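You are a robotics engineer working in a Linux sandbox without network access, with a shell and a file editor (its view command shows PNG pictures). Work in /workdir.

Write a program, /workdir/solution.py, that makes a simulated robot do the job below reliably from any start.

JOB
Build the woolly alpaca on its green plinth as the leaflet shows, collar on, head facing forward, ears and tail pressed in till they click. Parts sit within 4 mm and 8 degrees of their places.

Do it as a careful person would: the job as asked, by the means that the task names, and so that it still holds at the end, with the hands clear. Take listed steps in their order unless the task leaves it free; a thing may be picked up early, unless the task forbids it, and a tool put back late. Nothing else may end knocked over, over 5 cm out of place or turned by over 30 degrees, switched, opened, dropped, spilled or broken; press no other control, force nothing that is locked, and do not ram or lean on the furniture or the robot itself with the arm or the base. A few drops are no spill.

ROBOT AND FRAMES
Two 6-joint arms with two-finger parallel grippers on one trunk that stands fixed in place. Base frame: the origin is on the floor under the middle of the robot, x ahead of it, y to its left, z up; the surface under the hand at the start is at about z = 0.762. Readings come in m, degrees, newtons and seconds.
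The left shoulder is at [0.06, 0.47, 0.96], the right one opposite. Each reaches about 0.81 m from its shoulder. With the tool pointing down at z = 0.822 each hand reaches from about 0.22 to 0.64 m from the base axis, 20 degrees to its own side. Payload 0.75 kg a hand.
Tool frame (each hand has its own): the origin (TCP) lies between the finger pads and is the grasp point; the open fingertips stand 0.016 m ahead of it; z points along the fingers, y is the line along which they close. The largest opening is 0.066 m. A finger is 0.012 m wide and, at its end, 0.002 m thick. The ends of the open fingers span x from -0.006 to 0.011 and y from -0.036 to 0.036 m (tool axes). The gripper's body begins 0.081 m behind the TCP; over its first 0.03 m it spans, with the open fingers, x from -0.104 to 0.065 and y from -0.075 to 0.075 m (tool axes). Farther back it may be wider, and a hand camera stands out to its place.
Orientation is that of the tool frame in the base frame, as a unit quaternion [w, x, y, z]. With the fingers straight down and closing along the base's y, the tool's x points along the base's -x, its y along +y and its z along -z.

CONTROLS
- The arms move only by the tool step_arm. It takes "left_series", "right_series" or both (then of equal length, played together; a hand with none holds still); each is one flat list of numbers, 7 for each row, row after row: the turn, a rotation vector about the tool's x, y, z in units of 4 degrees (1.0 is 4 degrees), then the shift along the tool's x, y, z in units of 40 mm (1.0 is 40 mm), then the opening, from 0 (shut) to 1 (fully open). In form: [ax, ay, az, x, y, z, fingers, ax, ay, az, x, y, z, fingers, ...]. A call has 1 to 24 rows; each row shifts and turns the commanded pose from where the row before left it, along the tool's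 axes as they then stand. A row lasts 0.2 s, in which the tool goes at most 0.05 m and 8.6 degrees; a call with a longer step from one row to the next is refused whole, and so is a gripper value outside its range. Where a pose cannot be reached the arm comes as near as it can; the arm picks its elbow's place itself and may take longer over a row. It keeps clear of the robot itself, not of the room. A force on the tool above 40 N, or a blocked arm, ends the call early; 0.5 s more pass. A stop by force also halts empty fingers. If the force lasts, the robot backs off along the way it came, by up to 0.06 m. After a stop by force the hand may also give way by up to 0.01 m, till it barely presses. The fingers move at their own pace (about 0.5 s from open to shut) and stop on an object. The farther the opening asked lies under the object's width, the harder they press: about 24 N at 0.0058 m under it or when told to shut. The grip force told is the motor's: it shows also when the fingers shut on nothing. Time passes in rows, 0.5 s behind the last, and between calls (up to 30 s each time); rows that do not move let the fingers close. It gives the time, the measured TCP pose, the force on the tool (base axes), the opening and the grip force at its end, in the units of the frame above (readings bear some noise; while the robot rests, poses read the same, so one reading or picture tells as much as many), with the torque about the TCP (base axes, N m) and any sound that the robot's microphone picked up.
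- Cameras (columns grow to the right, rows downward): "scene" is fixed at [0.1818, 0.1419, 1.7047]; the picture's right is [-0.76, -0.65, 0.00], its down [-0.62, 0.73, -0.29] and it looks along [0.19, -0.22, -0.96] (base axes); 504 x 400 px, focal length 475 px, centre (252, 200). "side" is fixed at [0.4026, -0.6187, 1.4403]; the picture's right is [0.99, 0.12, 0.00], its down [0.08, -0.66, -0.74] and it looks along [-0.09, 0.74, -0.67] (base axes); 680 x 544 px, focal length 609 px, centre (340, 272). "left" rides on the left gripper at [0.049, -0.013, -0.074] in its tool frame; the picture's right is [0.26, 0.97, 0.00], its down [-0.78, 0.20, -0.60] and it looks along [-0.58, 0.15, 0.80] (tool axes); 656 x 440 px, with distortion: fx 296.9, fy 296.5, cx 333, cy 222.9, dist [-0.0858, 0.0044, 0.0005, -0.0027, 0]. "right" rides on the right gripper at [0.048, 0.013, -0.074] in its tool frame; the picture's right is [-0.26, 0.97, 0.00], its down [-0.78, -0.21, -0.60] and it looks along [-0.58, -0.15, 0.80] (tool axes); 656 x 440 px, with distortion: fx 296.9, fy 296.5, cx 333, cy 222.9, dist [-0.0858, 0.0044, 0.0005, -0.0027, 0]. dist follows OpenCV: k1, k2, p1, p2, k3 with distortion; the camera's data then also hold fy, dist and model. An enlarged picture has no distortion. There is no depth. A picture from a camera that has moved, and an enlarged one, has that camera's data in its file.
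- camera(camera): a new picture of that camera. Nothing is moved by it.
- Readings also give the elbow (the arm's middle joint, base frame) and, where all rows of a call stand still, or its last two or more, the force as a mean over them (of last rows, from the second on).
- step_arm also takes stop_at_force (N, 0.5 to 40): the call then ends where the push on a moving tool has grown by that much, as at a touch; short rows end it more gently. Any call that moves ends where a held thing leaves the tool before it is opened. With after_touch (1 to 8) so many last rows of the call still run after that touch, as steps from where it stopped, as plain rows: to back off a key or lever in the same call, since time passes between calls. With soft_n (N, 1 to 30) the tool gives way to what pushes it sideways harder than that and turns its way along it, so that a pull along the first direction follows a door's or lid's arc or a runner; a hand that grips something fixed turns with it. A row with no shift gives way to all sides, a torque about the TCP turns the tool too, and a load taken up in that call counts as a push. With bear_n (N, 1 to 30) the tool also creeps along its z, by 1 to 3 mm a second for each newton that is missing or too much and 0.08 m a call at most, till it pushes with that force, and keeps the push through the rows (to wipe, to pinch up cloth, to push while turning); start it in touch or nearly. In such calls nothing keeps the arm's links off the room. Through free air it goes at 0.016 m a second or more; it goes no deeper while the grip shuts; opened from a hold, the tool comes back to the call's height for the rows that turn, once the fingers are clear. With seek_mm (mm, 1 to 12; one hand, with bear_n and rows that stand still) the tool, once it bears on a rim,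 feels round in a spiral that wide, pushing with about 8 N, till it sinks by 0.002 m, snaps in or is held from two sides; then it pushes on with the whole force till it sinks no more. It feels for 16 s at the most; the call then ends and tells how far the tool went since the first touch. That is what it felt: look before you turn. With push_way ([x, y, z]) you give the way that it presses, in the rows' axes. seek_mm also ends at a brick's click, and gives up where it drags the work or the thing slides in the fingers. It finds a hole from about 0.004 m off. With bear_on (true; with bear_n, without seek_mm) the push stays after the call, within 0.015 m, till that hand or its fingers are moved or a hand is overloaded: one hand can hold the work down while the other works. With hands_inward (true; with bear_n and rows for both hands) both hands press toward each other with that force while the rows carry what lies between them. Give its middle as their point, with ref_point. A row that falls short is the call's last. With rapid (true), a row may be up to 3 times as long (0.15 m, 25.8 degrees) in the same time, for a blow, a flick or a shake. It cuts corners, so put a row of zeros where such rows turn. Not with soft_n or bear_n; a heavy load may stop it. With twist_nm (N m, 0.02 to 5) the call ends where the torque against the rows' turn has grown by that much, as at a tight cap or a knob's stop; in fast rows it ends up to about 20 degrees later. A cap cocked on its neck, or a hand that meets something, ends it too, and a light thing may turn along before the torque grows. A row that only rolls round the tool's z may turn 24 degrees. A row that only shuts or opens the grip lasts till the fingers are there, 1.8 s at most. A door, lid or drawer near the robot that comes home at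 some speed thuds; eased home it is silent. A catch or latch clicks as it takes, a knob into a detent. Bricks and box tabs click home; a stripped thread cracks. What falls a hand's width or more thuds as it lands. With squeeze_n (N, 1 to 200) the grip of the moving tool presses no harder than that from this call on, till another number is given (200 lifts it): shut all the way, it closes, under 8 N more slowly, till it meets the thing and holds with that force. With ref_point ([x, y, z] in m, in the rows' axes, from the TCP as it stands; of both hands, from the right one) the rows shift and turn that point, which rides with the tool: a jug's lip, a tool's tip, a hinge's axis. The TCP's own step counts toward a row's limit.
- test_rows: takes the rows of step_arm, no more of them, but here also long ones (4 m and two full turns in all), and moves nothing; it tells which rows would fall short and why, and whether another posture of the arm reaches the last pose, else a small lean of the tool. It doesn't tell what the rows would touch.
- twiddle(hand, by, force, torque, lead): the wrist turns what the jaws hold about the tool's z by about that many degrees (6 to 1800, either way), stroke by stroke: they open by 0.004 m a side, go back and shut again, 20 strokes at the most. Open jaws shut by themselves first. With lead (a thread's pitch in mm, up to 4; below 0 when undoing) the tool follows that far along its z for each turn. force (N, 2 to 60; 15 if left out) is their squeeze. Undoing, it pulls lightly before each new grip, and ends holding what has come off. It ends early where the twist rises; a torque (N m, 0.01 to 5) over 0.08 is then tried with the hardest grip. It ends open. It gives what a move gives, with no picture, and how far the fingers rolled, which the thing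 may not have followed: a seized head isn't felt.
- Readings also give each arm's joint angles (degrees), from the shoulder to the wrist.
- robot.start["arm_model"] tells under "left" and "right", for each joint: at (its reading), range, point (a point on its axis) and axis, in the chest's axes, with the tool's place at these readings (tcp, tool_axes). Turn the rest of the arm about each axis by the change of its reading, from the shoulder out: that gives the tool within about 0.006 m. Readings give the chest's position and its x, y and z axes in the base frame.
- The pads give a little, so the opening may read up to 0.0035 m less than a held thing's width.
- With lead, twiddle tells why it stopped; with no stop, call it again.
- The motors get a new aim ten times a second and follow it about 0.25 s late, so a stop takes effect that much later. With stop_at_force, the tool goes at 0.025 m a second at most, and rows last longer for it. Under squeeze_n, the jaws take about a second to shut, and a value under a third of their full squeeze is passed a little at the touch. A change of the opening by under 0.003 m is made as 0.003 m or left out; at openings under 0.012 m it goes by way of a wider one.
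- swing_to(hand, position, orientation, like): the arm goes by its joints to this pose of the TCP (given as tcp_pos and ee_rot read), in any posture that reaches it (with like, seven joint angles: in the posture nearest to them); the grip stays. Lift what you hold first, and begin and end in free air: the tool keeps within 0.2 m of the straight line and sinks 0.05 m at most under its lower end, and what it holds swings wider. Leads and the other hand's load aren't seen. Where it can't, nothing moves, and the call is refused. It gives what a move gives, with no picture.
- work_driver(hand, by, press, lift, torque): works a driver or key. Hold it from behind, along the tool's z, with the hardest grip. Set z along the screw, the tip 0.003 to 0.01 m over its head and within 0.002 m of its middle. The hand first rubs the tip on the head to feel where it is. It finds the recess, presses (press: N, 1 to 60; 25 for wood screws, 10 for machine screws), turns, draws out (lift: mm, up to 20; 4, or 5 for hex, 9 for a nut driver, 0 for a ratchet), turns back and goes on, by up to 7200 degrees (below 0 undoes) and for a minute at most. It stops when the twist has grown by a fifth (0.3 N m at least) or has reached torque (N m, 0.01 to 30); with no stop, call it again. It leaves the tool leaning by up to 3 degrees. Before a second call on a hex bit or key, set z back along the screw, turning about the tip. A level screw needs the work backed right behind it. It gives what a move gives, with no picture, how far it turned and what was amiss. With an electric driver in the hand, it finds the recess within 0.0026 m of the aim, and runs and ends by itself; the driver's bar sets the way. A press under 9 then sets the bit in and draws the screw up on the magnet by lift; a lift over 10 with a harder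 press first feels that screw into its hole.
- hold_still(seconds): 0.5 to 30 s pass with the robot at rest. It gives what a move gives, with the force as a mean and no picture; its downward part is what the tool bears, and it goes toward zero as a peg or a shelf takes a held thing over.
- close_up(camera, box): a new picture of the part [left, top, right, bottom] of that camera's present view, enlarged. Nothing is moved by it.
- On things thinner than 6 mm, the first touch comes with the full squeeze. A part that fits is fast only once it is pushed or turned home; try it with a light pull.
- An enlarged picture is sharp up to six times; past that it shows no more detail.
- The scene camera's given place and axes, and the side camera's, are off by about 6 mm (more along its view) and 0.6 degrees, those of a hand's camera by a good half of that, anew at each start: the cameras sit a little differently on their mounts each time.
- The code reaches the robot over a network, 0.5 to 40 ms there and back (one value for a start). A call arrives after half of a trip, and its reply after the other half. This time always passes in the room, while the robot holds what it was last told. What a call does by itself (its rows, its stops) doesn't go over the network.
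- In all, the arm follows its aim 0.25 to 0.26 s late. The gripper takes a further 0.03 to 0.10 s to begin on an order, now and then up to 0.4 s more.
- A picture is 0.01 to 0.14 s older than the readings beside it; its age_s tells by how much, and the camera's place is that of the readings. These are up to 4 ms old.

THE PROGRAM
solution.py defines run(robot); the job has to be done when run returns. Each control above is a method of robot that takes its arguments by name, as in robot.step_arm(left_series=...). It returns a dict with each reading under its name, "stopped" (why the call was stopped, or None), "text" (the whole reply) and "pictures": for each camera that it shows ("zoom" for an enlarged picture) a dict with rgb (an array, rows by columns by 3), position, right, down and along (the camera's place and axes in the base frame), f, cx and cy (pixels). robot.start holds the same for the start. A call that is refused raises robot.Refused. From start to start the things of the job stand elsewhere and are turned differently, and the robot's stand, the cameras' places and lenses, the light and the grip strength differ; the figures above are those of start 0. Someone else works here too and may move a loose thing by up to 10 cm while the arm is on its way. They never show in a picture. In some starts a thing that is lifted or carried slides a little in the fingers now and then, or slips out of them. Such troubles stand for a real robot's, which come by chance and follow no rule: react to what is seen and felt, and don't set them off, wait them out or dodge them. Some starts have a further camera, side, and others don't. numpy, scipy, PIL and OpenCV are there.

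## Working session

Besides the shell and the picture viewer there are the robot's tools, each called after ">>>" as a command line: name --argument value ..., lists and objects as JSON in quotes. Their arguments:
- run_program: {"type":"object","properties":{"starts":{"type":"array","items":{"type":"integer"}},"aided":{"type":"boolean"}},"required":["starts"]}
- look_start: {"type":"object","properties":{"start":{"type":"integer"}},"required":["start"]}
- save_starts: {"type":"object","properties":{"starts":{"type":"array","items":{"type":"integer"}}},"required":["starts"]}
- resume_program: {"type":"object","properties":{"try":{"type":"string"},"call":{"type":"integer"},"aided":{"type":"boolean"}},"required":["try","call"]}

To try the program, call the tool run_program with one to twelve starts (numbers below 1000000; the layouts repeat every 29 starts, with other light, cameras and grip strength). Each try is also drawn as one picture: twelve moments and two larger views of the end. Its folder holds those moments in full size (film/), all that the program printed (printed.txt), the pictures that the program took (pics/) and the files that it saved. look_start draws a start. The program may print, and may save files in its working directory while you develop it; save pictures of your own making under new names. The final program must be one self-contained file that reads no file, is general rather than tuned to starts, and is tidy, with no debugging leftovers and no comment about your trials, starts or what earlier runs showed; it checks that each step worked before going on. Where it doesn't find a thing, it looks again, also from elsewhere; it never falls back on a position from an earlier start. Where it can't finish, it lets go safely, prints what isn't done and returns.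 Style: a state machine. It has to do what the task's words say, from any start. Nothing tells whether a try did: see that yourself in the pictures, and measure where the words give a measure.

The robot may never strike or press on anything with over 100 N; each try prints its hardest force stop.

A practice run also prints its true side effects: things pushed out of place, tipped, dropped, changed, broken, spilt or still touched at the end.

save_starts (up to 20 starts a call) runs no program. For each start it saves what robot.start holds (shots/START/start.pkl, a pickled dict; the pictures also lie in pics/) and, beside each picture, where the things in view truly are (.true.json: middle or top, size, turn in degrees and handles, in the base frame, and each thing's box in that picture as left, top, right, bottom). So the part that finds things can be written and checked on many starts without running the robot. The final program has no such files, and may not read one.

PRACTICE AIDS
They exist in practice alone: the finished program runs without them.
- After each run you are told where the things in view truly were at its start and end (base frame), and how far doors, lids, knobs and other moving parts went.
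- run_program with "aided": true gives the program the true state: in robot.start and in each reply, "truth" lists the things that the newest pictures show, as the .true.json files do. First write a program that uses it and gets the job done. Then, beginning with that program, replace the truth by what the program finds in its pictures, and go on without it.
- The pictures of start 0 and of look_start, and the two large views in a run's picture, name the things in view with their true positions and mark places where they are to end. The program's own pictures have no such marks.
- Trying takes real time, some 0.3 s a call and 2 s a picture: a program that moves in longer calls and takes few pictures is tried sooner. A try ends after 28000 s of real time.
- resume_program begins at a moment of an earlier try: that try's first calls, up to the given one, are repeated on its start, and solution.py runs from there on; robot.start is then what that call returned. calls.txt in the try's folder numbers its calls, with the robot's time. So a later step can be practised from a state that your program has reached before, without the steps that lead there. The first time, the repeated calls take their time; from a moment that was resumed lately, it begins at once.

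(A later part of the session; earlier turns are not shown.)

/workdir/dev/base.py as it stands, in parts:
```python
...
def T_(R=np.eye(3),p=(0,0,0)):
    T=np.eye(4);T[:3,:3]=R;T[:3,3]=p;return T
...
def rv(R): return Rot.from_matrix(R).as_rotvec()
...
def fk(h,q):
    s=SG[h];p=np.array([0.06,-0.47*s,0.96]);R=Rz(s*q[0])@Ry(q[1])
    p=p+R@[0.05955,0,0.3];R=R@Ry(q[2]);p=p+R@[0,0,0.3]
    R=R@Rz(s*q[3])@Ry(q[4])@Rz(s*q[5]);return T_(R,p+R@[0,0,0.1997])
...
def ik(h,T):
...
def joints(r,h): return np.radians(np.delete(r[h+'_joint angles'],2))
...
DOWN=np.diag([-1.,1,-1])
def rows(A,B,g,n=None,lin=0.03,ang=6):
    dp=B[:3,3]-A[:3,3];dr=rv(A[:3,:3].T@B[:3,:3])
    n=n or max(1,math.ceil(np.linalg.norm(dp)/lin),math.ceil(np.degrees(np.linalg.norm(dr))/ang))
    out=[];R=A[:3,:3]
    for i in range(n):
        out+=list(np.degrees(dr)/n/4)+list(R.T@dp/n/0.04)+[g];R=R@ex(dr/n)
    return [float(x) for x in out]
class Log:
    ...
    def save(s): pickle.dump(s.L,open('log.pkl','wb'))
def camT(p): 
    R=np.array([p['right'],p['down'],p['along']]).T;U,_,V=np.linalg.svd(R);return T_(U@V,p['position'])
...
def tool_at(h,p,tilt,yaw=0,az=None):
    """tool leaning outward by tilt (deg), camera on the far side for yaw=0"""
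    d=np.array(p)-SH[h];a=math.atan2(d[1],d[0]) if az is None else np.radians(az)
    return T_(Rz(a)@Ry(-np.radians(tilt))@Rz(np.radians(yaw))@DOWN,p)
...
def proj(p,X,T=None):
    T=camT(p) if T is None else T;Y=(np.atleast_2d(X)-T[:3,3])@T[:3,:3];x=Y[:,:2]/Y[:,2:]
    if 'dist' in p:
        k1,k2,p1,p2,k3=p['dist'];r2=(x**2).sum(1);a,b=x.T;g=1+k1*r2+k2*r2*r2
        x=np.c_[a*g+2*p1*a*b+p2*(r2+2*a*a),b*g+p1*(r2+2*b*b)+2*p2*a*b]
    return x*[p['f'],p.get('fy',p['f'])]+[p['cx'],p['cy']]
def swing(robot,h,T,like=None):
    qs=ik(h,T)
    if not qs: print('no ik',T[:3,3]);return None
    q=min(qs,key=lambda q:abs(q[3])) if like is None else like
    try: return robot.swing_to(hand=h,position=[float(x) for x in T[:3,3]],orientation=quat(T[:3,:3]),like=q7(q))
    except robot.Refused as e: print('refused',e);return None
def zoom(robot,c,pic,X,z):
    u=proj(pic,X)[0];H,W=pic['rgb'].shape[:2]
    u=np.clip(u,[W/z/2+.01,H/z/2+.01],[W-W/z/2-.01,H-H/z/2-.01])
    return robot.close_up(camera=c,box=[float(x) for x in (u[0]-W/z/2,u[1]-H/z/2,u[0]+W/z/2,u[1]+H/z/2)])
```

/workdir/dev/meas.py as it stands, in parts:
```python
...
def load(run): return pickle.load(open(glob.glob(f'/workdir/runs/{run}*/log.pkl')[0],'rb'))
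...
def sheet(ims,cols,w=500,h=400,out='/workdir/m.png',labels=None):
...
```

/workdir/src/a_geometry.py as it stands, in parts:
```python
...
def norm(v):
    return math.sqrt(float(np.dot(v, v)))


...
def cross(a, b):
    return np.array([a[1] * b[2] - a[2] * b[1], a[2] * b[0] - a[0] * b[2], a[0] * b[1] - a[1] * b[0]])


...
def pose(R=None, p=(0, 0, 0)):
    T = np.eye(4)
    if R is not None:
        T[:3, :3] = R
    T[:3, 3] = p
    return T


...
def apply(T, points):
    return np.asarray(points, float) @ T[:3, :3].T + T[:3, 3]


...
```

```bash
cd /workdir; cat >> dev/base.py <<'EOF'
def jrows(h,qa,qb,g=1,n=None):
    P=[fk(h,qa+(qb-qa)*k/20) for k in range(21)]
    n=n or max(1,math.ceil(20*max(max(np.linalg.norm(b[:3,3]-a[:3,3])/.045,np.linalg.norm(rv(a[:3,:3].T@b[:3,:3]))/.14) for a,b in zip(P,P[1:]))))
    P=[fk(h,qa+(qb-qa)*k/n) for k in range(n+1)];return [rows(a,b,g,1) for a,b in zip(P,P[1:])]
def jmove(robot,h,qa,qb,g=1,n=None,**kw):
    R=jrows(h,qa,qb,g,n)
    for k in range(0,len(R),24): r=robot.step_arm(**{h+'_series':sum(R[k:k+24],[])},**kw)
    robot.L[-1][1]['q']=qb
    return r
def qik(h,T): return min(ik(h,T),key=lambda q:abs(q[3]))
EOF
cat > solution.py <<'EOF'
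import sys; sys.path.insert(0,'/workdir/dev')
from base import *
def run(robot):
    robot=Log(robot);t=time.time()
    try: go(robot)
    finally: robot.save();print('wall',time.time()-t)
def go(robot):
    r=robot.start
    PK={'right':T_(DOWN,[0.2,-0.5,1.08]),'left':T_(DOWN,[0.2,0.5,1.08])}
    for h in PK: swing(robot,h,PK[h])
    q={h:qik(h,PK[h]) for h in PK}
    side=robot.start['pictures'].get('side')
    if abs(side['position'][1]+0.6187)<.001:
        C=camT(side);p=C[:3,3]+C[:3,2]*.6
        d=C[:3,2];z=np.array([1.,0,0]);z-=d*(z@d);z/=np.linalg.norm(z)
        for k,x in enumerate((d,np.cross(d,z),-d)):
            T=T_(np.array([x,np.cross(z,x),z]).T,p+z*.06);qq=qik('right',T);print(np.degrees(qq))
            jmove(robot,'right',q['right'],qq);q['right']=qq
            for g in ((1,0.3,0) if k<2 else (1,)):
                r=jmove(robot,'right',qq,qq,g,3)
                zoom(robot,'side',side,p+z*.03,5)
                if g==1: zoom(robot,'side',side,p-z*.03,2)
        jmove(robot,'right',q['right'],qik('right',PK['right']));q['right']=qik('right',PK['right'])
    for h,T in (('right',tool_at('right',[.45,-.1,.92],25)),('left',tool_at('left',[.43,.14,1.0],35))):
        qq=qik(h,T);jmove(robot,h,q[h],qq);q[h]=qq
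    def both(ds):
        a={h+'_series':[] for h in q}
        for d in ds:
            for h in q:
                a[h+'_series']+=jrows(h,q[h],q[h]+np.radians(d),1,1)[0];q[h]=q[h]+np.radians(d)
        r=robot.step_arm(**a);robot.L[-1][1]['qq']=dict(q)
    for d,n in ((0,3),(.1,20),(0,3),(-.1,35),(0,3),(.25,12),(-.25,14),(.5,6),(-.5,6)):
        for k in range(n): both([d])
    for k in range(3):
        both([2,1]);both([-3,-1,0,2.6,0,-2.2,0,1.8,0,-1.4,0,1,0,-.6,0,.3,0]);both([0])
EOF
```

```text
(no output)
```

>>> run_program --starts '[0,4]' --aided true

```text
start 0: the program crashed; ended at 118 s after 130 calls; force stops 0; side effects: none; picture: runs/011_start0/film.png
truly, at the start (base frame, m): alpaca plinth middle [0.477, -0.003, 0.773], turned 60.0 degrees; alpaca leg middle [0.386, 0.215, 0.811], turned -77.0 degrees; alpaca leg middle [0.439, 0.226, 0.811], turned -77.0 degrees; alpaca leg middle [0.397, 0.168, 0.811], turned -77.0 degrees; alpaca leg middle [0.449, 0.179, 0.811], turned -77.0 degrees; alpaca body middle [0.285, 0.059, 0.786], turned -97.0 degrees; alpaca neck middle [0.358, -0.072, 0.803], turned -38.0 degrees; beaded collar middle [0.285, -0.128, 0.767], turned -108.0 degrees; alpaca head middle [0.358, 0.003, 0.778], turned -96.0 degrees; alpaca ear middle [0.296, -0.168, 0.768], turned 88.0 degrees; alpaca ear middle [0.249, -0.227, 0.768], turned -142.0 degrees; pompom tail middle [0.47, -0.128, 0.771], turned 178.0 degrees; leg rack middle [0.418, 0.197, 0.774], turned -77.0 degrees; parts rack middle [0.423, -0.18, 0.774], turned -97.0 degrees; woolly alpaca leaflet middle [0.713, 0.028, 0.895], turned -82.0 degrees; folder middle [0.345, 0.479, 0.81], turned -88.0 degrees
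truly, at the end (base frame, m): alpaca plinth middle [0.477, -0.003, 0.773], turned 60.0 degrees; alpaca leg middle [0.386, 0.215, 0.811], turned -77.0 degrees; alpaca leg middle [0.439, 0.226, 0.811], turned -77.0 degrees; alpaca leg middle [0.397, 0.168, 0.811], turned -77.0 degrees; alpaca leg middle [0.449, 0.179, 0.811], turned -77.0 degrees; alpaca body middle [0.285, 0.059, 0.786], turned -97.0 degrees; alpaca neck middle [0.358, -0.072, 0.803], turned -38.0 degrees; beaded collar middle [0.285, -0.128, 0.767], turned -108.0 degrees; alpaca head middle [0.358, 0.003, 0.778], turned -96.0 degrees; alpaca ear middle [0.296, -0.168, 0.768], turned 88.0 degrees; alpaca ear middle [0.249, -0.227, 0.768], turned -142.0 degrees; pompom tail middle [0.47, -0.128, 0.771], turned 178.0 degrees; parts rack middle [0.423, -0.18, 0.774], turned -97.0 degrees; leg rack middle [0.418, 0.197, 0.774], turned -77.0 degrees; woolly alpaca leaflet middle [0.713, 0.028, 0.895], turned -82.0 degrees; folder middle [0.345, 0.479, 0.81], turned -88.0 degrees
[ 62.3903   7.7147 124.428   70.3146 -64.7122   3.6108]
[ 62.3903   7.7147 124.428   70.3146 -64.7122 -86.3892]
[  62.3903    7.7147  124.428  -109.6854   64.7122    3.6108]
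wall 108.00324273109436
Traceback (most recent call last):
  File "solution.py", line 5, in run
    try: go(robot)
         ~~^^^^^^^
  File "solution.py", line 35, in go
    both([2,1]);both([-3,-1,0,2.6,0,-2.2,0,1.8,0,-1.4,0,1,0,-.6,0,.3,0]);both([0])
                ~~~~^^^^^^^^^^^^^^^^^^^^^^^^^^^^^^^^^^^^^^^^^^^^^^^^^^^^
  File "solution.py", line 31, in both
    r=robot.step_arm(**a);robot.L[-1][1]['qq']=dict(q)
  File "/workdir/dev/base.py", line 48, in f
    t=time.time();r=getattr(s.r,n)(**k);s.L.append((n,k,r,time.time()-t));return r
                    ~~~~~~~~~~~~~~^^^^^
Refused: row 1 steps farther than a row can; nothing moved

start 4: the program crashed; ended at 89 s after 108 calls; force stops 0; side effects: none; picture: runs/011_start4/film.png
truly, at the start (base frame, m): alpaca plinth middle [0.422, 0.017, 0.773], turned 76.0 degrees; alpaca leg middle [0.363, 0.185, 0.811], turned -89.0 degrees; alpaca leg middle [0.417, 0.186, 0.811], turned -89.0 degrees; alpaca leg middle [0.364, 0.137, 0.811], turned -89.0 degrees; alpaca leg middle [0.418, 0.138, 0.811], turned -89.0 degrees; alpaca body middle [0.275, 0.139, 0.786], turned 105.0 degrees; alpaca neck middle [0.381, -0.103, 0.803], turned -170.0 degrees; beaded collar middle [0.532, -0.059, 0.767], turned -83.0 degrees; alpaca head middle [0.299, 0.005, 0.778], turned -88.0 degrees; alpaca ear middle [0.496, 0.14, 0.768], turned -161.0 degrees; alpaca ear middle [0.27, -0.214, 0.768], turned 90.0 degrees; pompom tail middle [0.291, -0.101, 0.771], turned -149.0 degrees; parts rack middle [0.415, -0.2, 0.774], turned -90.0 degrees; leg rack middle [0.391, 0.162, 0.774], turned -89.0 degrees; woolly alpaca leaflet middle [0.686, -0.013, 0.895], turned -92.0 degrees; folder middle [0.345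, 0.479, 0.81], turned -88.0 degrees
truly, at the end (base frame, m): alpaca plinth middle [0.422, 0.017, 0.773], turned 76.0 degrees; alpaca leg middle [0.363, 0.185, 0.811], turned -89.0 degrees; alpaca leg middle [0.417, 0.186, 0.811], turned -89.0 degrees; alpaca leg middle [0.364, 0.137, 0.811], turned -89.0 degrees; alpaca leg middle [0.418, 0.138, 0.811], turned -89.0 degrees; alpaca body middle [0.275, 0.139, 0.786], turned 105.0 degrees; alpaca neck middle [0.381, -0.103, 0.803], turned -170.0 degrees; beaded collar middle [0.532, -0.059, 0.767], turned -83.0 degrees; alpaca head middle [0.299, 0.005, 0.778], turned -88.0 degrees; alpaca ear middle [0.496, 0.14, 0.768], turned -161.0 degrees; alpaca ear middle [0.27, -0.214, 0.768], turned 90.0 degrees; pompom tail middle [0.291, -0.101, 0.771], turned -149.0 degrees; parts rack middle [0.415, -0.2, 0.774], turned -90.0 degrees; leg rack middle [0.391, 0.162, 0.774], turned -89.0 degrees; woolly alpaca leaflet middle [0.686, -0.013, 0.895], turned -92.0 degrees; folder middle [0.345, 0.479, 0.81], turned -88.0 degrees
wall 78.36908626556396
Traceback (most recent call last):
  File "solution.py", line 5, in run
    try: go(robot)
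         ~~^^^^^^^
  File "solution.py", line 35, in go
    both([2,1]);both([-3,-1,0,2.6,0,-2.2,0,1.8,0,-1.4,0,1,0,-.6,0,.3,0]);both([0])
                ~~~~^^^^^^^^^^^^^^^^^^^^^^^^^^^^^^^^^^^^^^^^^^^^^^^^^^^^
  File "solution.py", line 31, in both
    r=robot.step_arm(**a);robot.L[-1][1]['qq']=dict(q)
  File "/workdir/dev/base.py", line 48, in f
    t=time.time();r=getattr(s.r,n)(**k);s.L.append((n,k,r,time.time()-t));return r
                    ~~~~~~~~~~~~~~^^^^^
Refused: row 1 steps farther than a row can; nothing moved
```

```bash
cd /workdir; cat > dev/ana4.py <<'EOF'
import sys,pickle;sys.path.insert(0,'/workdir/dev')
import base as B,numpy as np,cv2
def plot(series,w=480,h=300,labels=None,out=None,cols=4):
    ims=[]
    for k,S in enumerate(series):
        im=np.full((h,w,3),255,np.uint8);A=np.concatenate(S);lo,hi=A.min(),A.max()+1e-9
        for s,c in zip(S,[(0,0,0),(0,0,255),(255,0,0),(0,150,0),(200,0,200)]):
            P=np.c_[np.arange(len(s))*(w-20)/len(s)+10,h-10-(np.array(s)-lo)/(hi-lo)*(h-30)]
            cv2.polylines(im,[(P*16).astype(np.int32)],False,c,1,cv2.LINE_AA,4)
        cv2.putText(im,'%s %.2f..%.2f'%(labels[k] if labels else k,lo,hi),(5,14),0,.45,(0,0,0),1,cv2.LINE_AA);cv2.rectangle(im,(0,0),(w-1,h-1),(200,200,200));ims.append(im)
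    while len(ims)%cols: ims.append(ims[0]*0)
    cv2.imwrite(out or '/workdir/m.png',np.vstack([np.hstack(ims[r:r+cols]) for r in range(0,len(ims),cols)]))
if __name__=='__main__':
  S=[];N=[]
  for run in ('011_start0',):
    L=pickle.load(open(f'/workdir/runs/{run}/log.pkl','rb'))
    for h in ('right','left'):
        E=[l for l in L if 'qq' in l[1]];qc=np.degrees([l[1]['qq'][h] for l in E]);q=np.degrees([B.joints(l[2],h) for l in E]);print(qc[0])
        for j in range(6): S.append([qc[:,j]-qc[0,j],q[:,j]-qc[0,j]]);N.append(h+str(j))
  plot(S,600,280,N,cols=3)
EOF
python3 dev/ana4.py
```

```text
[43.4926 23.5    88.0888 -0.     43.4112  0.    ]
[ 41.7295   6.7204 100.2145  -0.      38.0651  -0.    ]
```

View /workdir/m.png

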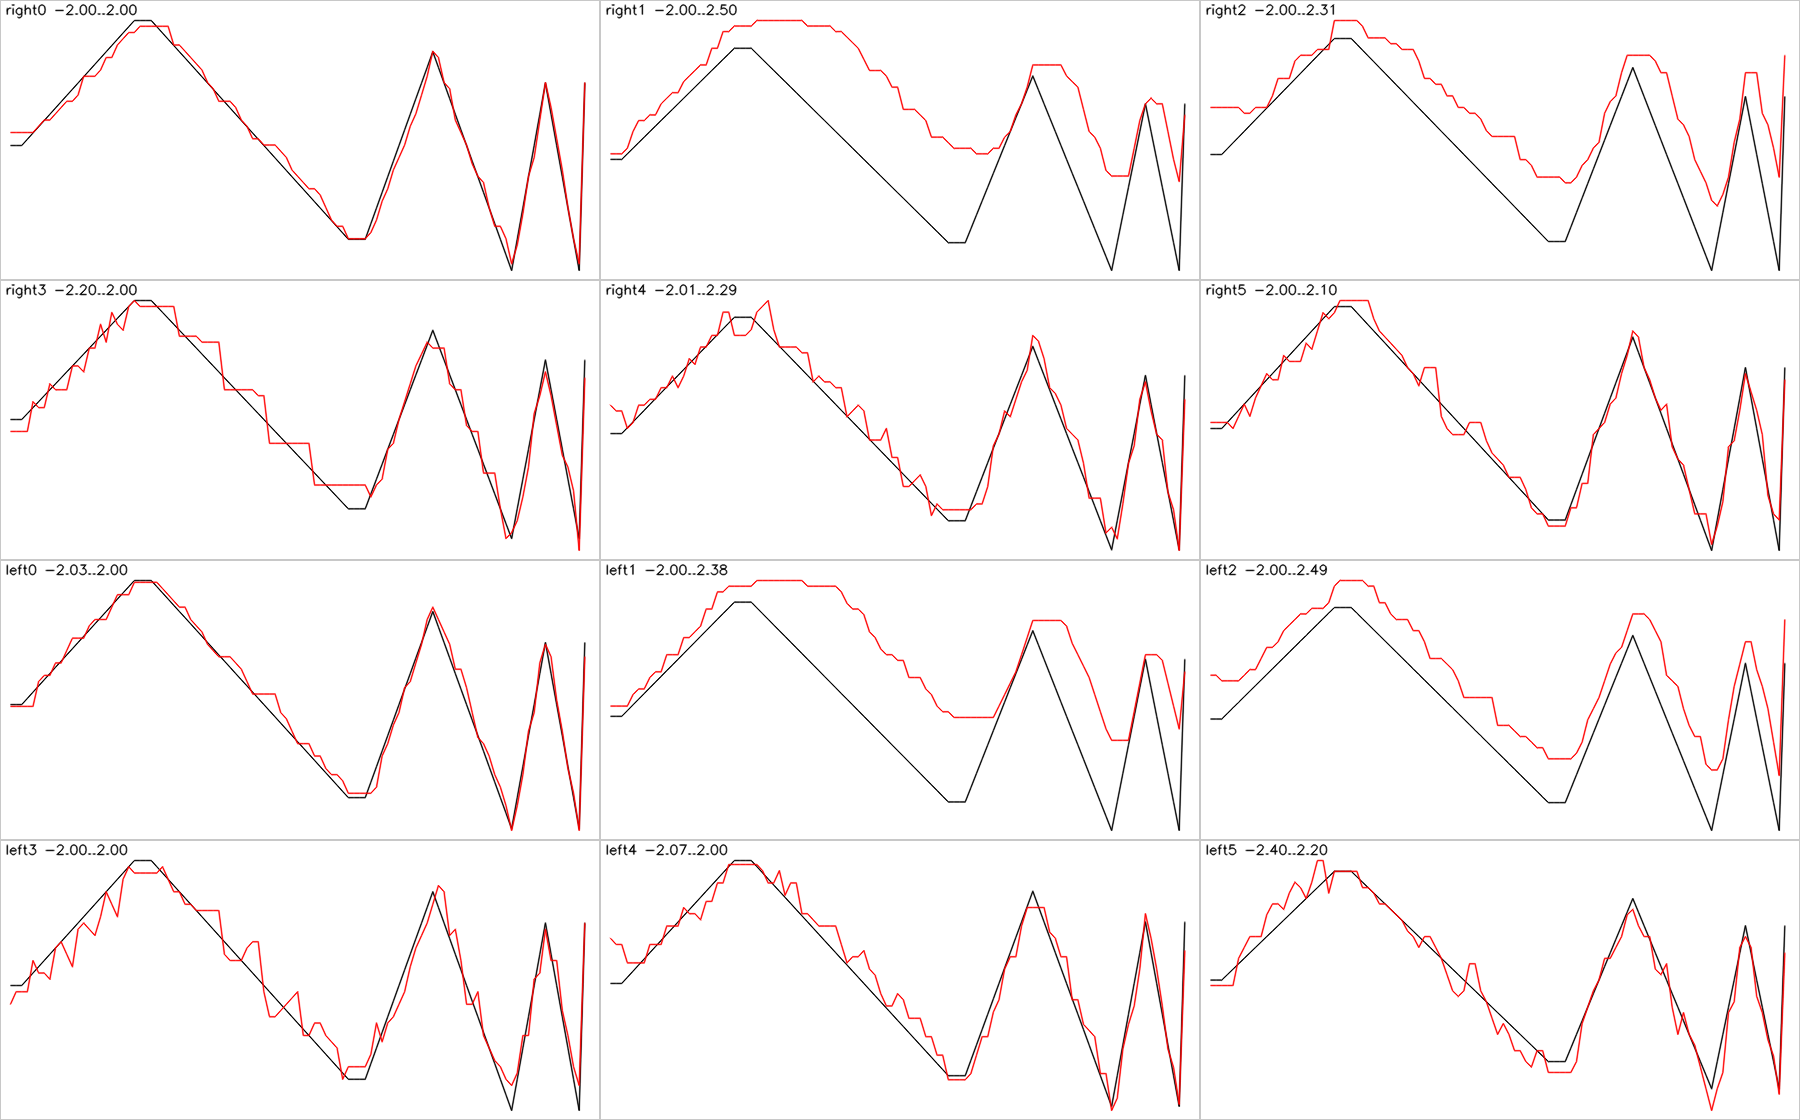

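```bash
cd /workdir; cat > dev/ana5.py <<'EOF'
exec(open('dev/ana4.py').read().split('if __name__')[0])
np.set_printoptions(precision=2,suppress=True,linewidth=200)
L=pickle.load(open(f'/workdir/runs/011_start0/log.pkl','rb'))
h='right';E=[l for l in L if 'qq' in l[1]]
for l in E[:45]:
    T=B.pose(l[2],h);C=B.fk(h,l[1]['qq'][h]);F=B.fk(h,B.joints(l[2],h))
    print(l[2]['clock'],'err',(T[:3,3]-C[:3,3])*1e3,np.degrees(B.rv(C[:3,:3].T@T[:3,:3])),'lag',np.degrees(B.qik(h,T)-l[1]['qq'][h]),np.degrees(B.joints(l[2],h)-l[1]['qq'][h]),l[2][h+'_ft_force'])
EOF
python3 dev/ana5.py; ls runs/011_start0/pics; cat runs/011_start0/calls.txt | cut -c1-100 | head -30
```

```text
39.9 err [-5.4 -2.9 -6.9] [ 0.05  1.43 -0.17] lag [ 0.23  0.11  0.82 -0.21  0.5   0.19] [ 0.21  0.1   0.81 -0.2   0.49  0.1 ] [-3.1, -2.8, 0.1]
40.7 err [-5.3 -2.8 -6.9] [-0.02  1.27 -0.19] lag [ 0.2   0.06  0.96 -0.09  0.25  0.05] [ 0.21  0.1   0.81 -0.2   0.39  0.1 ] [-2.4, -2.5, 0.1]
41.4 err [-5.2 -2.7 -6.8] [-0.02  1.27 -0.19] lag [ 0.2   0.07  0.91 -0.09  0.28  0.05] [ 0.21  0.1   0.81 -0.2   0.39  0.1 ] [-2.1, -2.3, 0.0]
42.2 err [-2.74 -2.24 -5.28] [ 0.13  0.86 -0.28] lag [ 0.09  0.15  0.59 -0.24  0.12 -0.02] [ 0.11  0.1   0.71 -0.3  -0.01 -0.  ] [-0.7, -1.0, 0.9]
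42.9 err [-2.57 -1.96 -6.57] [-0.06  0.8  -0.15] lag [ 0.02  0.28  0.66  0.08 -0.14 -0.19] [ 0.01  0.3   0.61  0.1  -0.01 -0.2 ] [-1.3, -2.8, 0.5]
43.7 err [-2.2  -2.28 -7.07] [ 0.02  0.97 -0.07] lag [-0.01  0.41  0.51 -0.01  0.06 -0.07] [ 0.01  0.4   0.51 -0.1   0.19 -0.1 ] [-2.0, -2.1, 0.1]
44.4 err [-1.13 -2.2  -5.47] [ 0.13  0.67 -0.15] lag [-0.05  0.3   0.44 -0.15 -0.07 -0.09] [ 0.01  0.3   0.31 -0.2   0.09 -0.  ] [0.1, -0.2, 1.5]
45.2 err [-0.65 -1.6  -4.38] [-0.03  0.51 -0.02] lag [-0.1   0.28  0.3   0.11 -0.07 -0.2 ] [-0.09  0.3   0.21  0.1   0.09 -0.3 ] [-1.1, -0.1, -0.5]
45.9 err [-0.06 -1.7  -3.19] [0.03 0.43 0.06] lag [-0.14  0.22  0.18  0.05  0.03 -0.11] [-0.09  0.2   0.21 -0.1  -0.01 -0.1 ] [0.5, 0.5, 1.4]
46.7 err [ 0.03 -1.89 -3.61] [0.23 0.54 0.01] lag [-0.08  0.3   0.11 -0.26  0.14  0.12] [-0.09  0.3   0.11 -0.2   0.09 -0.  ] [-0.4, -0.5, 0.9]
47.4 err [ 0.62 -1.47 -2.63] [ 0.29  0.34 -0.06] lag [-0.06  0.26  0.02 -0.36  0.07  0.14] [-0.09  0.3   0.01 -0.3  -0.01  0.1 ] [0.9, -1.4, 1.8]
48.2 err [ 0.12 -1.75 -3.27] [0.13 0.52 0.17] lag [-0.12  0.3   0.05 -0.1   0.19  0.13] [-0.19  0.3   0.11  0.    0.09 -0.1 ] [0.7, 0.2, 1.8]
48.9 err [ 0.72 -2.41 -3.6 ] [ 0.21  0.23 -0.01] lag [-0.19  0.18  0.39 -0.18 -0.33 -0.07] [-0.19  0.2   0.31 -0.1  -0.21 -0.2 ] [0.9, 1.0, 1.0]
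49.7 err [ 0.02 -1.77 -4.35] [ 0.24  0.42 -0.14] lag [-0.06  0.32  0.26 -0.28 -0.16 -0.  ] [ 0.01  0.3   0.21 -0.3  -0.11  0.1 ] [-0.6, -0.1, 0.7]
50.4 err [-0.07 -1.83 -4.2 ] [ 0.05  0.6  -0.01] lag [-0.14  0.38  0.09  0.02  0.14 -0.16] [-0.09  0.3   0.11  0.    0.09 -0.1 ] [-0.3, -0.6, 1.2]
51.2 err [ 0.45 -2.47 -4.25] [ 0.11  0.41 -0.08] lag [-0.22  0.28  0.32 -0.02 -0.19 -0.28] [-0.19  0.3   0.31 -0.1  -0.11 -0.2 ] [1.0, 0.9, 1.6]
52.0 err [-0.64 -2.21 -4.42] [0.03 0.64 0.03] lag [-0.14  0.3   0.26  0.06  0.08 -0.15] [-0.19  0.3   0.31  0.2   0.09 -0.3 ] [-0.4, 0.5, 1.0]
52.8 err [-0.11 -1.64 -2.88] [ 0.11  0.34 -0.15] lag [-0.1   0.18  0.22 -0.08 -0.06 -0.19] [-0.09  0.2   0.21 -0.2  -0.01 -0.1 ] [0.7, 0.2, 2.2]
53.5 err [-0.39 -1.96 -4.66] [-0.12  0.63 -0.01] lag [-0.21  0.39  0.18  0.31  0.07 -0.44] [-0.19  0.4   0.11  0.2   0.09 -0.3 ] [-1.1, -1.4, 0.4]
54.3 err [ 0.44 -1.48 -3.34] [0.14 0.27 0.03] lag [-0.11  0.27  0.17 -0.12 -0.17 -0.01] [-0.09  0.3   0.11 -0.1  -0.01 -0.1 ] [0.4, 0.3, 1.6]
55.0 err [ 0.07 -2.08 -4.93] [ 0.31  0.74 -0.01] lag [-0.07  0.51 -0.   -0.36  0.24  0.16] [-0.09  0.5   0.01 -0.3   0.29  0.1 ] [-0.7, -1.2, 0.5]
55.8 err [ 0.41 -1.18 -3.92] [0.04 0.5  0.19] lag [-0.14  0.47 -0.07  0.04  0.11  0.02] [-0.09  0.4  -0.09  0.    0.19 -0.1 ] [0.8, 0.3, 1.5]
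56.6 err [ 0.45 -2.07 -4.82] [0.09 0.3  0.12] lag [-0.19  0.35  0.37  0.   -0.4  -0.09] [-0.19  0.4   0.31  0.   -0.31 -0.1 ] [0.4, 0.1, 1.6]
57.4 err [-0.25 -1.87 -5.52] [0.2  0.36 0.14] lag [-0.06  0.37  0.45 -0.21 -0.46  0.21] [-0.09  0.4   0.31 -0.1  -0.31  0.1 ] [-1.0, -0.9, 0.7]
58.1 err [-0.25 -1.87 -5.62] [0.16 0.46 0.15] lag [-0.09  0.43  0.35 -0.14 -0.31  0.15] [-0.09  0.4   0.31 -0.1  -0.31  0.1 ] [-0.1, -1.4, 0.4]
58.9 err [-0.25 -1.87 -5.72] [0.16 0.46 0.15] lag [-0.09  0.44  0.36 -0.14 -0.33  0.15] [-0.09  0.4   0.31 -0.1  -0.21  0.1 ] [-1.8, -2.3, 1.0]
59.6 err [-2.69 -2.48 -7.92] [0.05 1.13 0.24] lag [0.02 0.57 0.46 0.   0.1  0.23] [0.01 0.6  0.41 0.   0.19 0.2 ] [-4.1, -2.4, -0.2]
60.5 err [-4.03 -2.18 -9.13] [-0.04  1.43  0.32] lag [0.12 0.68 0.45 0.1  0.3  0.34] [0.11 0.7  0.41 0.1  0.39 0.3 ] [-1.3, -0.7, 0.5]
61.2 err [-5.06 -1.28 -9.54] [-0.19  1.59  0.41] lag [0.22 0.77 0.36 0.28 0.46 0.4 ] [0.21 0.8  0.31 0.2  0.59 0.4 ] [-3.6, -2.1, -0.6]
62.0 err [ -3.49  -1.96 -10.86] [-0.13  1.46  0.41] lag [0.05 0.91 0.41 0.26 0.13 0.25] [0.01 0.9  0.41 0.3  0.19 0.2 ] [0.8, 0.1, -0.1]
62.7 err [ -3.41  -1.94 -11.78] [0.09 1.44 0.06] lag [ 0.14  0.99  0.48 -0.1  -0.03  0.24] [ 0.11  1.    0.51 -0.1  -0.01  0.1 ] [0.0, 0.1, 0.2]
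63.5 err [ -4.24  -2.41 -13.42] [0.03 1.63 0.13] lag [ 0.15  1.05  0.67 -0.02 -0.08  0.25] [0.11 1.1  0.61 0.   0.09 0.1 ] [0.5, 0.5, -0.2]
64.2 err [ -4.95  -2.77 -14.85] [-0.09  1.93  0.07] lag [0.12 1.16 0.7  0.18 0.06 0.02] [0.11 1.2  0.61 0.1  0.19 0.1 ] [-2.2, -2.4, -1.1]
65.0 err [ -5.47  -3.13 -15.9 ] [-0.19  2.24  0.15] lag [ 0.09  1.27  0.66  0.34  0.3  -0.04] [0.11 1.3  0.71 0.2  0.29 0.1 ] [-1.2, -2.0, -0.1]
65.7 err [ -5.88  -3.27 -17.05] [-0.06  2.26  0.18] lag [0.17 1.3  0.83 0.11 0.13 0.22] [0.11 1.4  0.71 0.2  0.29 0.1 ] [-1.0, -0.9, -1.1]
66.5 err [ -5.48  -4.31 -18.5 ] [-0.16  2.57  0.26] lag [-0.01  1.48  0.77  0.34  0.32 -0.03] [ 0.01  1.4   0.81  0.3   0.39 -0.  ] [-0.7, -0.6, -1.7]
67.2 err [ -5.08  -3.75 -19.17] [-0.19  2.38  0.38] lag [-0.    1.55  0.83  0.38  0.01  0.08] [ 0.01  1.5   0.91  0.4  -0.01 -0.  ] [0.5, -0.5, -1.8]
68.0 err [ -5.08  -4.07 -19.53] [-0.21  2.48  0.45] lag [-0.04  1.57  0.84  0.42  0.07  0.08] [-0.09  1.6   0.81  0.5   0.19 -0.1 ] [-0.4, -0.6, -1.5]
68.7 err [ -4.07  -3.79 -19.51] [0.18 2.37 0.27] lag [ 0.07  1.66  0.69 -0.21  0.03  0.47] [ 0.01  1.7   0.61 -0.2   0.19  0.3 ] [1.5, 2.2, -1.9]
69.5 err [ -5.26  -3.6  -20.79] [0.07 2.67 0.35] lag [ 0.14  1.76  0.69 -0.1   0.21  0.54] [ 0.11  1.8   0.71 -0.1   0.29  0.4 ] [-0.6, -0.3, -2.8]
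70.2 err [ -5.55  -3.7  -22.08] [0.05 2.76 0.41] lag [ 0.15  1.85  0.79 -0.07  0.13  0.59] [0.11 1.8  0.71 0.   0.29 0.5 ] [0.7, 1.0, -2.0]
71.0 err [ -5.43  -5.1  -23.27] [-0.04  3.01 -0.15] lag [-0.02  1.89  0.9   0.11  0.22 -0.26] [ 0.01  1.9   0.81  0.1   0.39 -0.2 ] [0.1, 1.0, -2.0]
71.7 err [ -4.2   -3.78 -21.67] [-0.1   2.57 -0.02] lag [-0.03  1.85  0.74  0.19 -0.02 -0.19] [ 0.01  1.9   0.71  0.2  -0.01 -0.3 ] [2.7, 2.4, -1.3]
72.5 err [ -5.07  -4.66 -23.37] [-0.1   2.91  0.04] lag [-0.04  1.91  0.89  0.19  0.11 -0.14] [-0.09  1.9   0.81  0.3   0.19 -0.3 ] [-0.2, 0.0, -2.0]
73.4 err [ -5.74  -3.74 -23.08] [-0.23  2.96  0.13] lag [ 0.05  1.92  0.79  0.33  0.25 -0.08] [ 0.01  1.9   0.71  0.3   0.39 -0.2 ] [0.2, 0.7, -2.5]
000_left.json
000_left.png
000_right.json
000_right.png
000_scene.json
000_scene.png
000_side.json
000_side.png
006_zoom.json
006_zoom.png
007_zoom.json
007_zoom.png
009_zoom.json
009_zoom.png
011_zoom.json
011_zoom.png
015_zoom.json
015_zoom.png
016_zoom.json
016_zoom.png
018_zoom.json
018_zoom.png
020_zoom.json
020_zoom.png
025_zoom.json
025_zoom.png
026_zoom.json
026_zoom.png
1 2.0 s swing_to
2 4.0 s swing_to
3 8.4 s step_arm
4 9.5 s step_arm
5 9.6 s close_up
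6 9.6 s close_up
7 11.0 s step_arm
8 11.0 s close_up
9 12.4 s step_arm
10 12.4 s close_up
11 15.4 s step_arm
12 16.6 s step_arm
13 16.6 s close_up
14 16.6 s close_up
15 18.0 s step_arm
16 18.0 s close_up
17 19.4 s step_arm
18 19.4 s close_up
19 24.8 s step_arm
20 25.8 s step_arm
21 26.9 s step_arm
22 26.9 s close_up
23 27.0 s close_up
24 32.4 s step_arm
25 35.9 s step_arm
26 39.2 s step_arm
27 39.9 s step_arm
28 40.7 s step_arm
29 41.4 s step_arm
30 42.2 s step_arm
```

```bash
cd /workdir; cat > dev/g1.py <<'EOF'
exec(open('/workdir/dev/meas.py').read())
sys.path.insert(0,'/workdir/dev');import base as B
L=load('011_start0');ims=[]
for i,l in enumerate(L):
    if 'right_tcp_pos' in l[2]: r=l[2]
    if l[0]=='close_up':
        p=l[2]['pictures']['zoom'];im=(255*(p['rgb'][:,:,::-1]/255.)**.6).astype(np.uint8).copy();T=B.pose(r,'right')
        for d,c in zip(np.eye(3),[(0,0,255),(0,255,0),(255,0,0)]):
            u=B.proj(p,[T[:3,3],apply(T,d*.02)]).astype(int);cv2.line(im,tuple(u[0]),tuple(u[1]),c,1)
        ims.append(im);print(i,r['right_gripper_width'])
sheet([ims[k] for k in (1,5,9,0,2,3,4,6,8)],3,660,520)
EOF
python3 dev/g1.py
```

```text
5 0.0659
6 0.0659
8 0.0195
10 0.0
13 0.0659
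14 0.0659
16 0.0202
18 0.0
22 0.0659
23 0.0659
```

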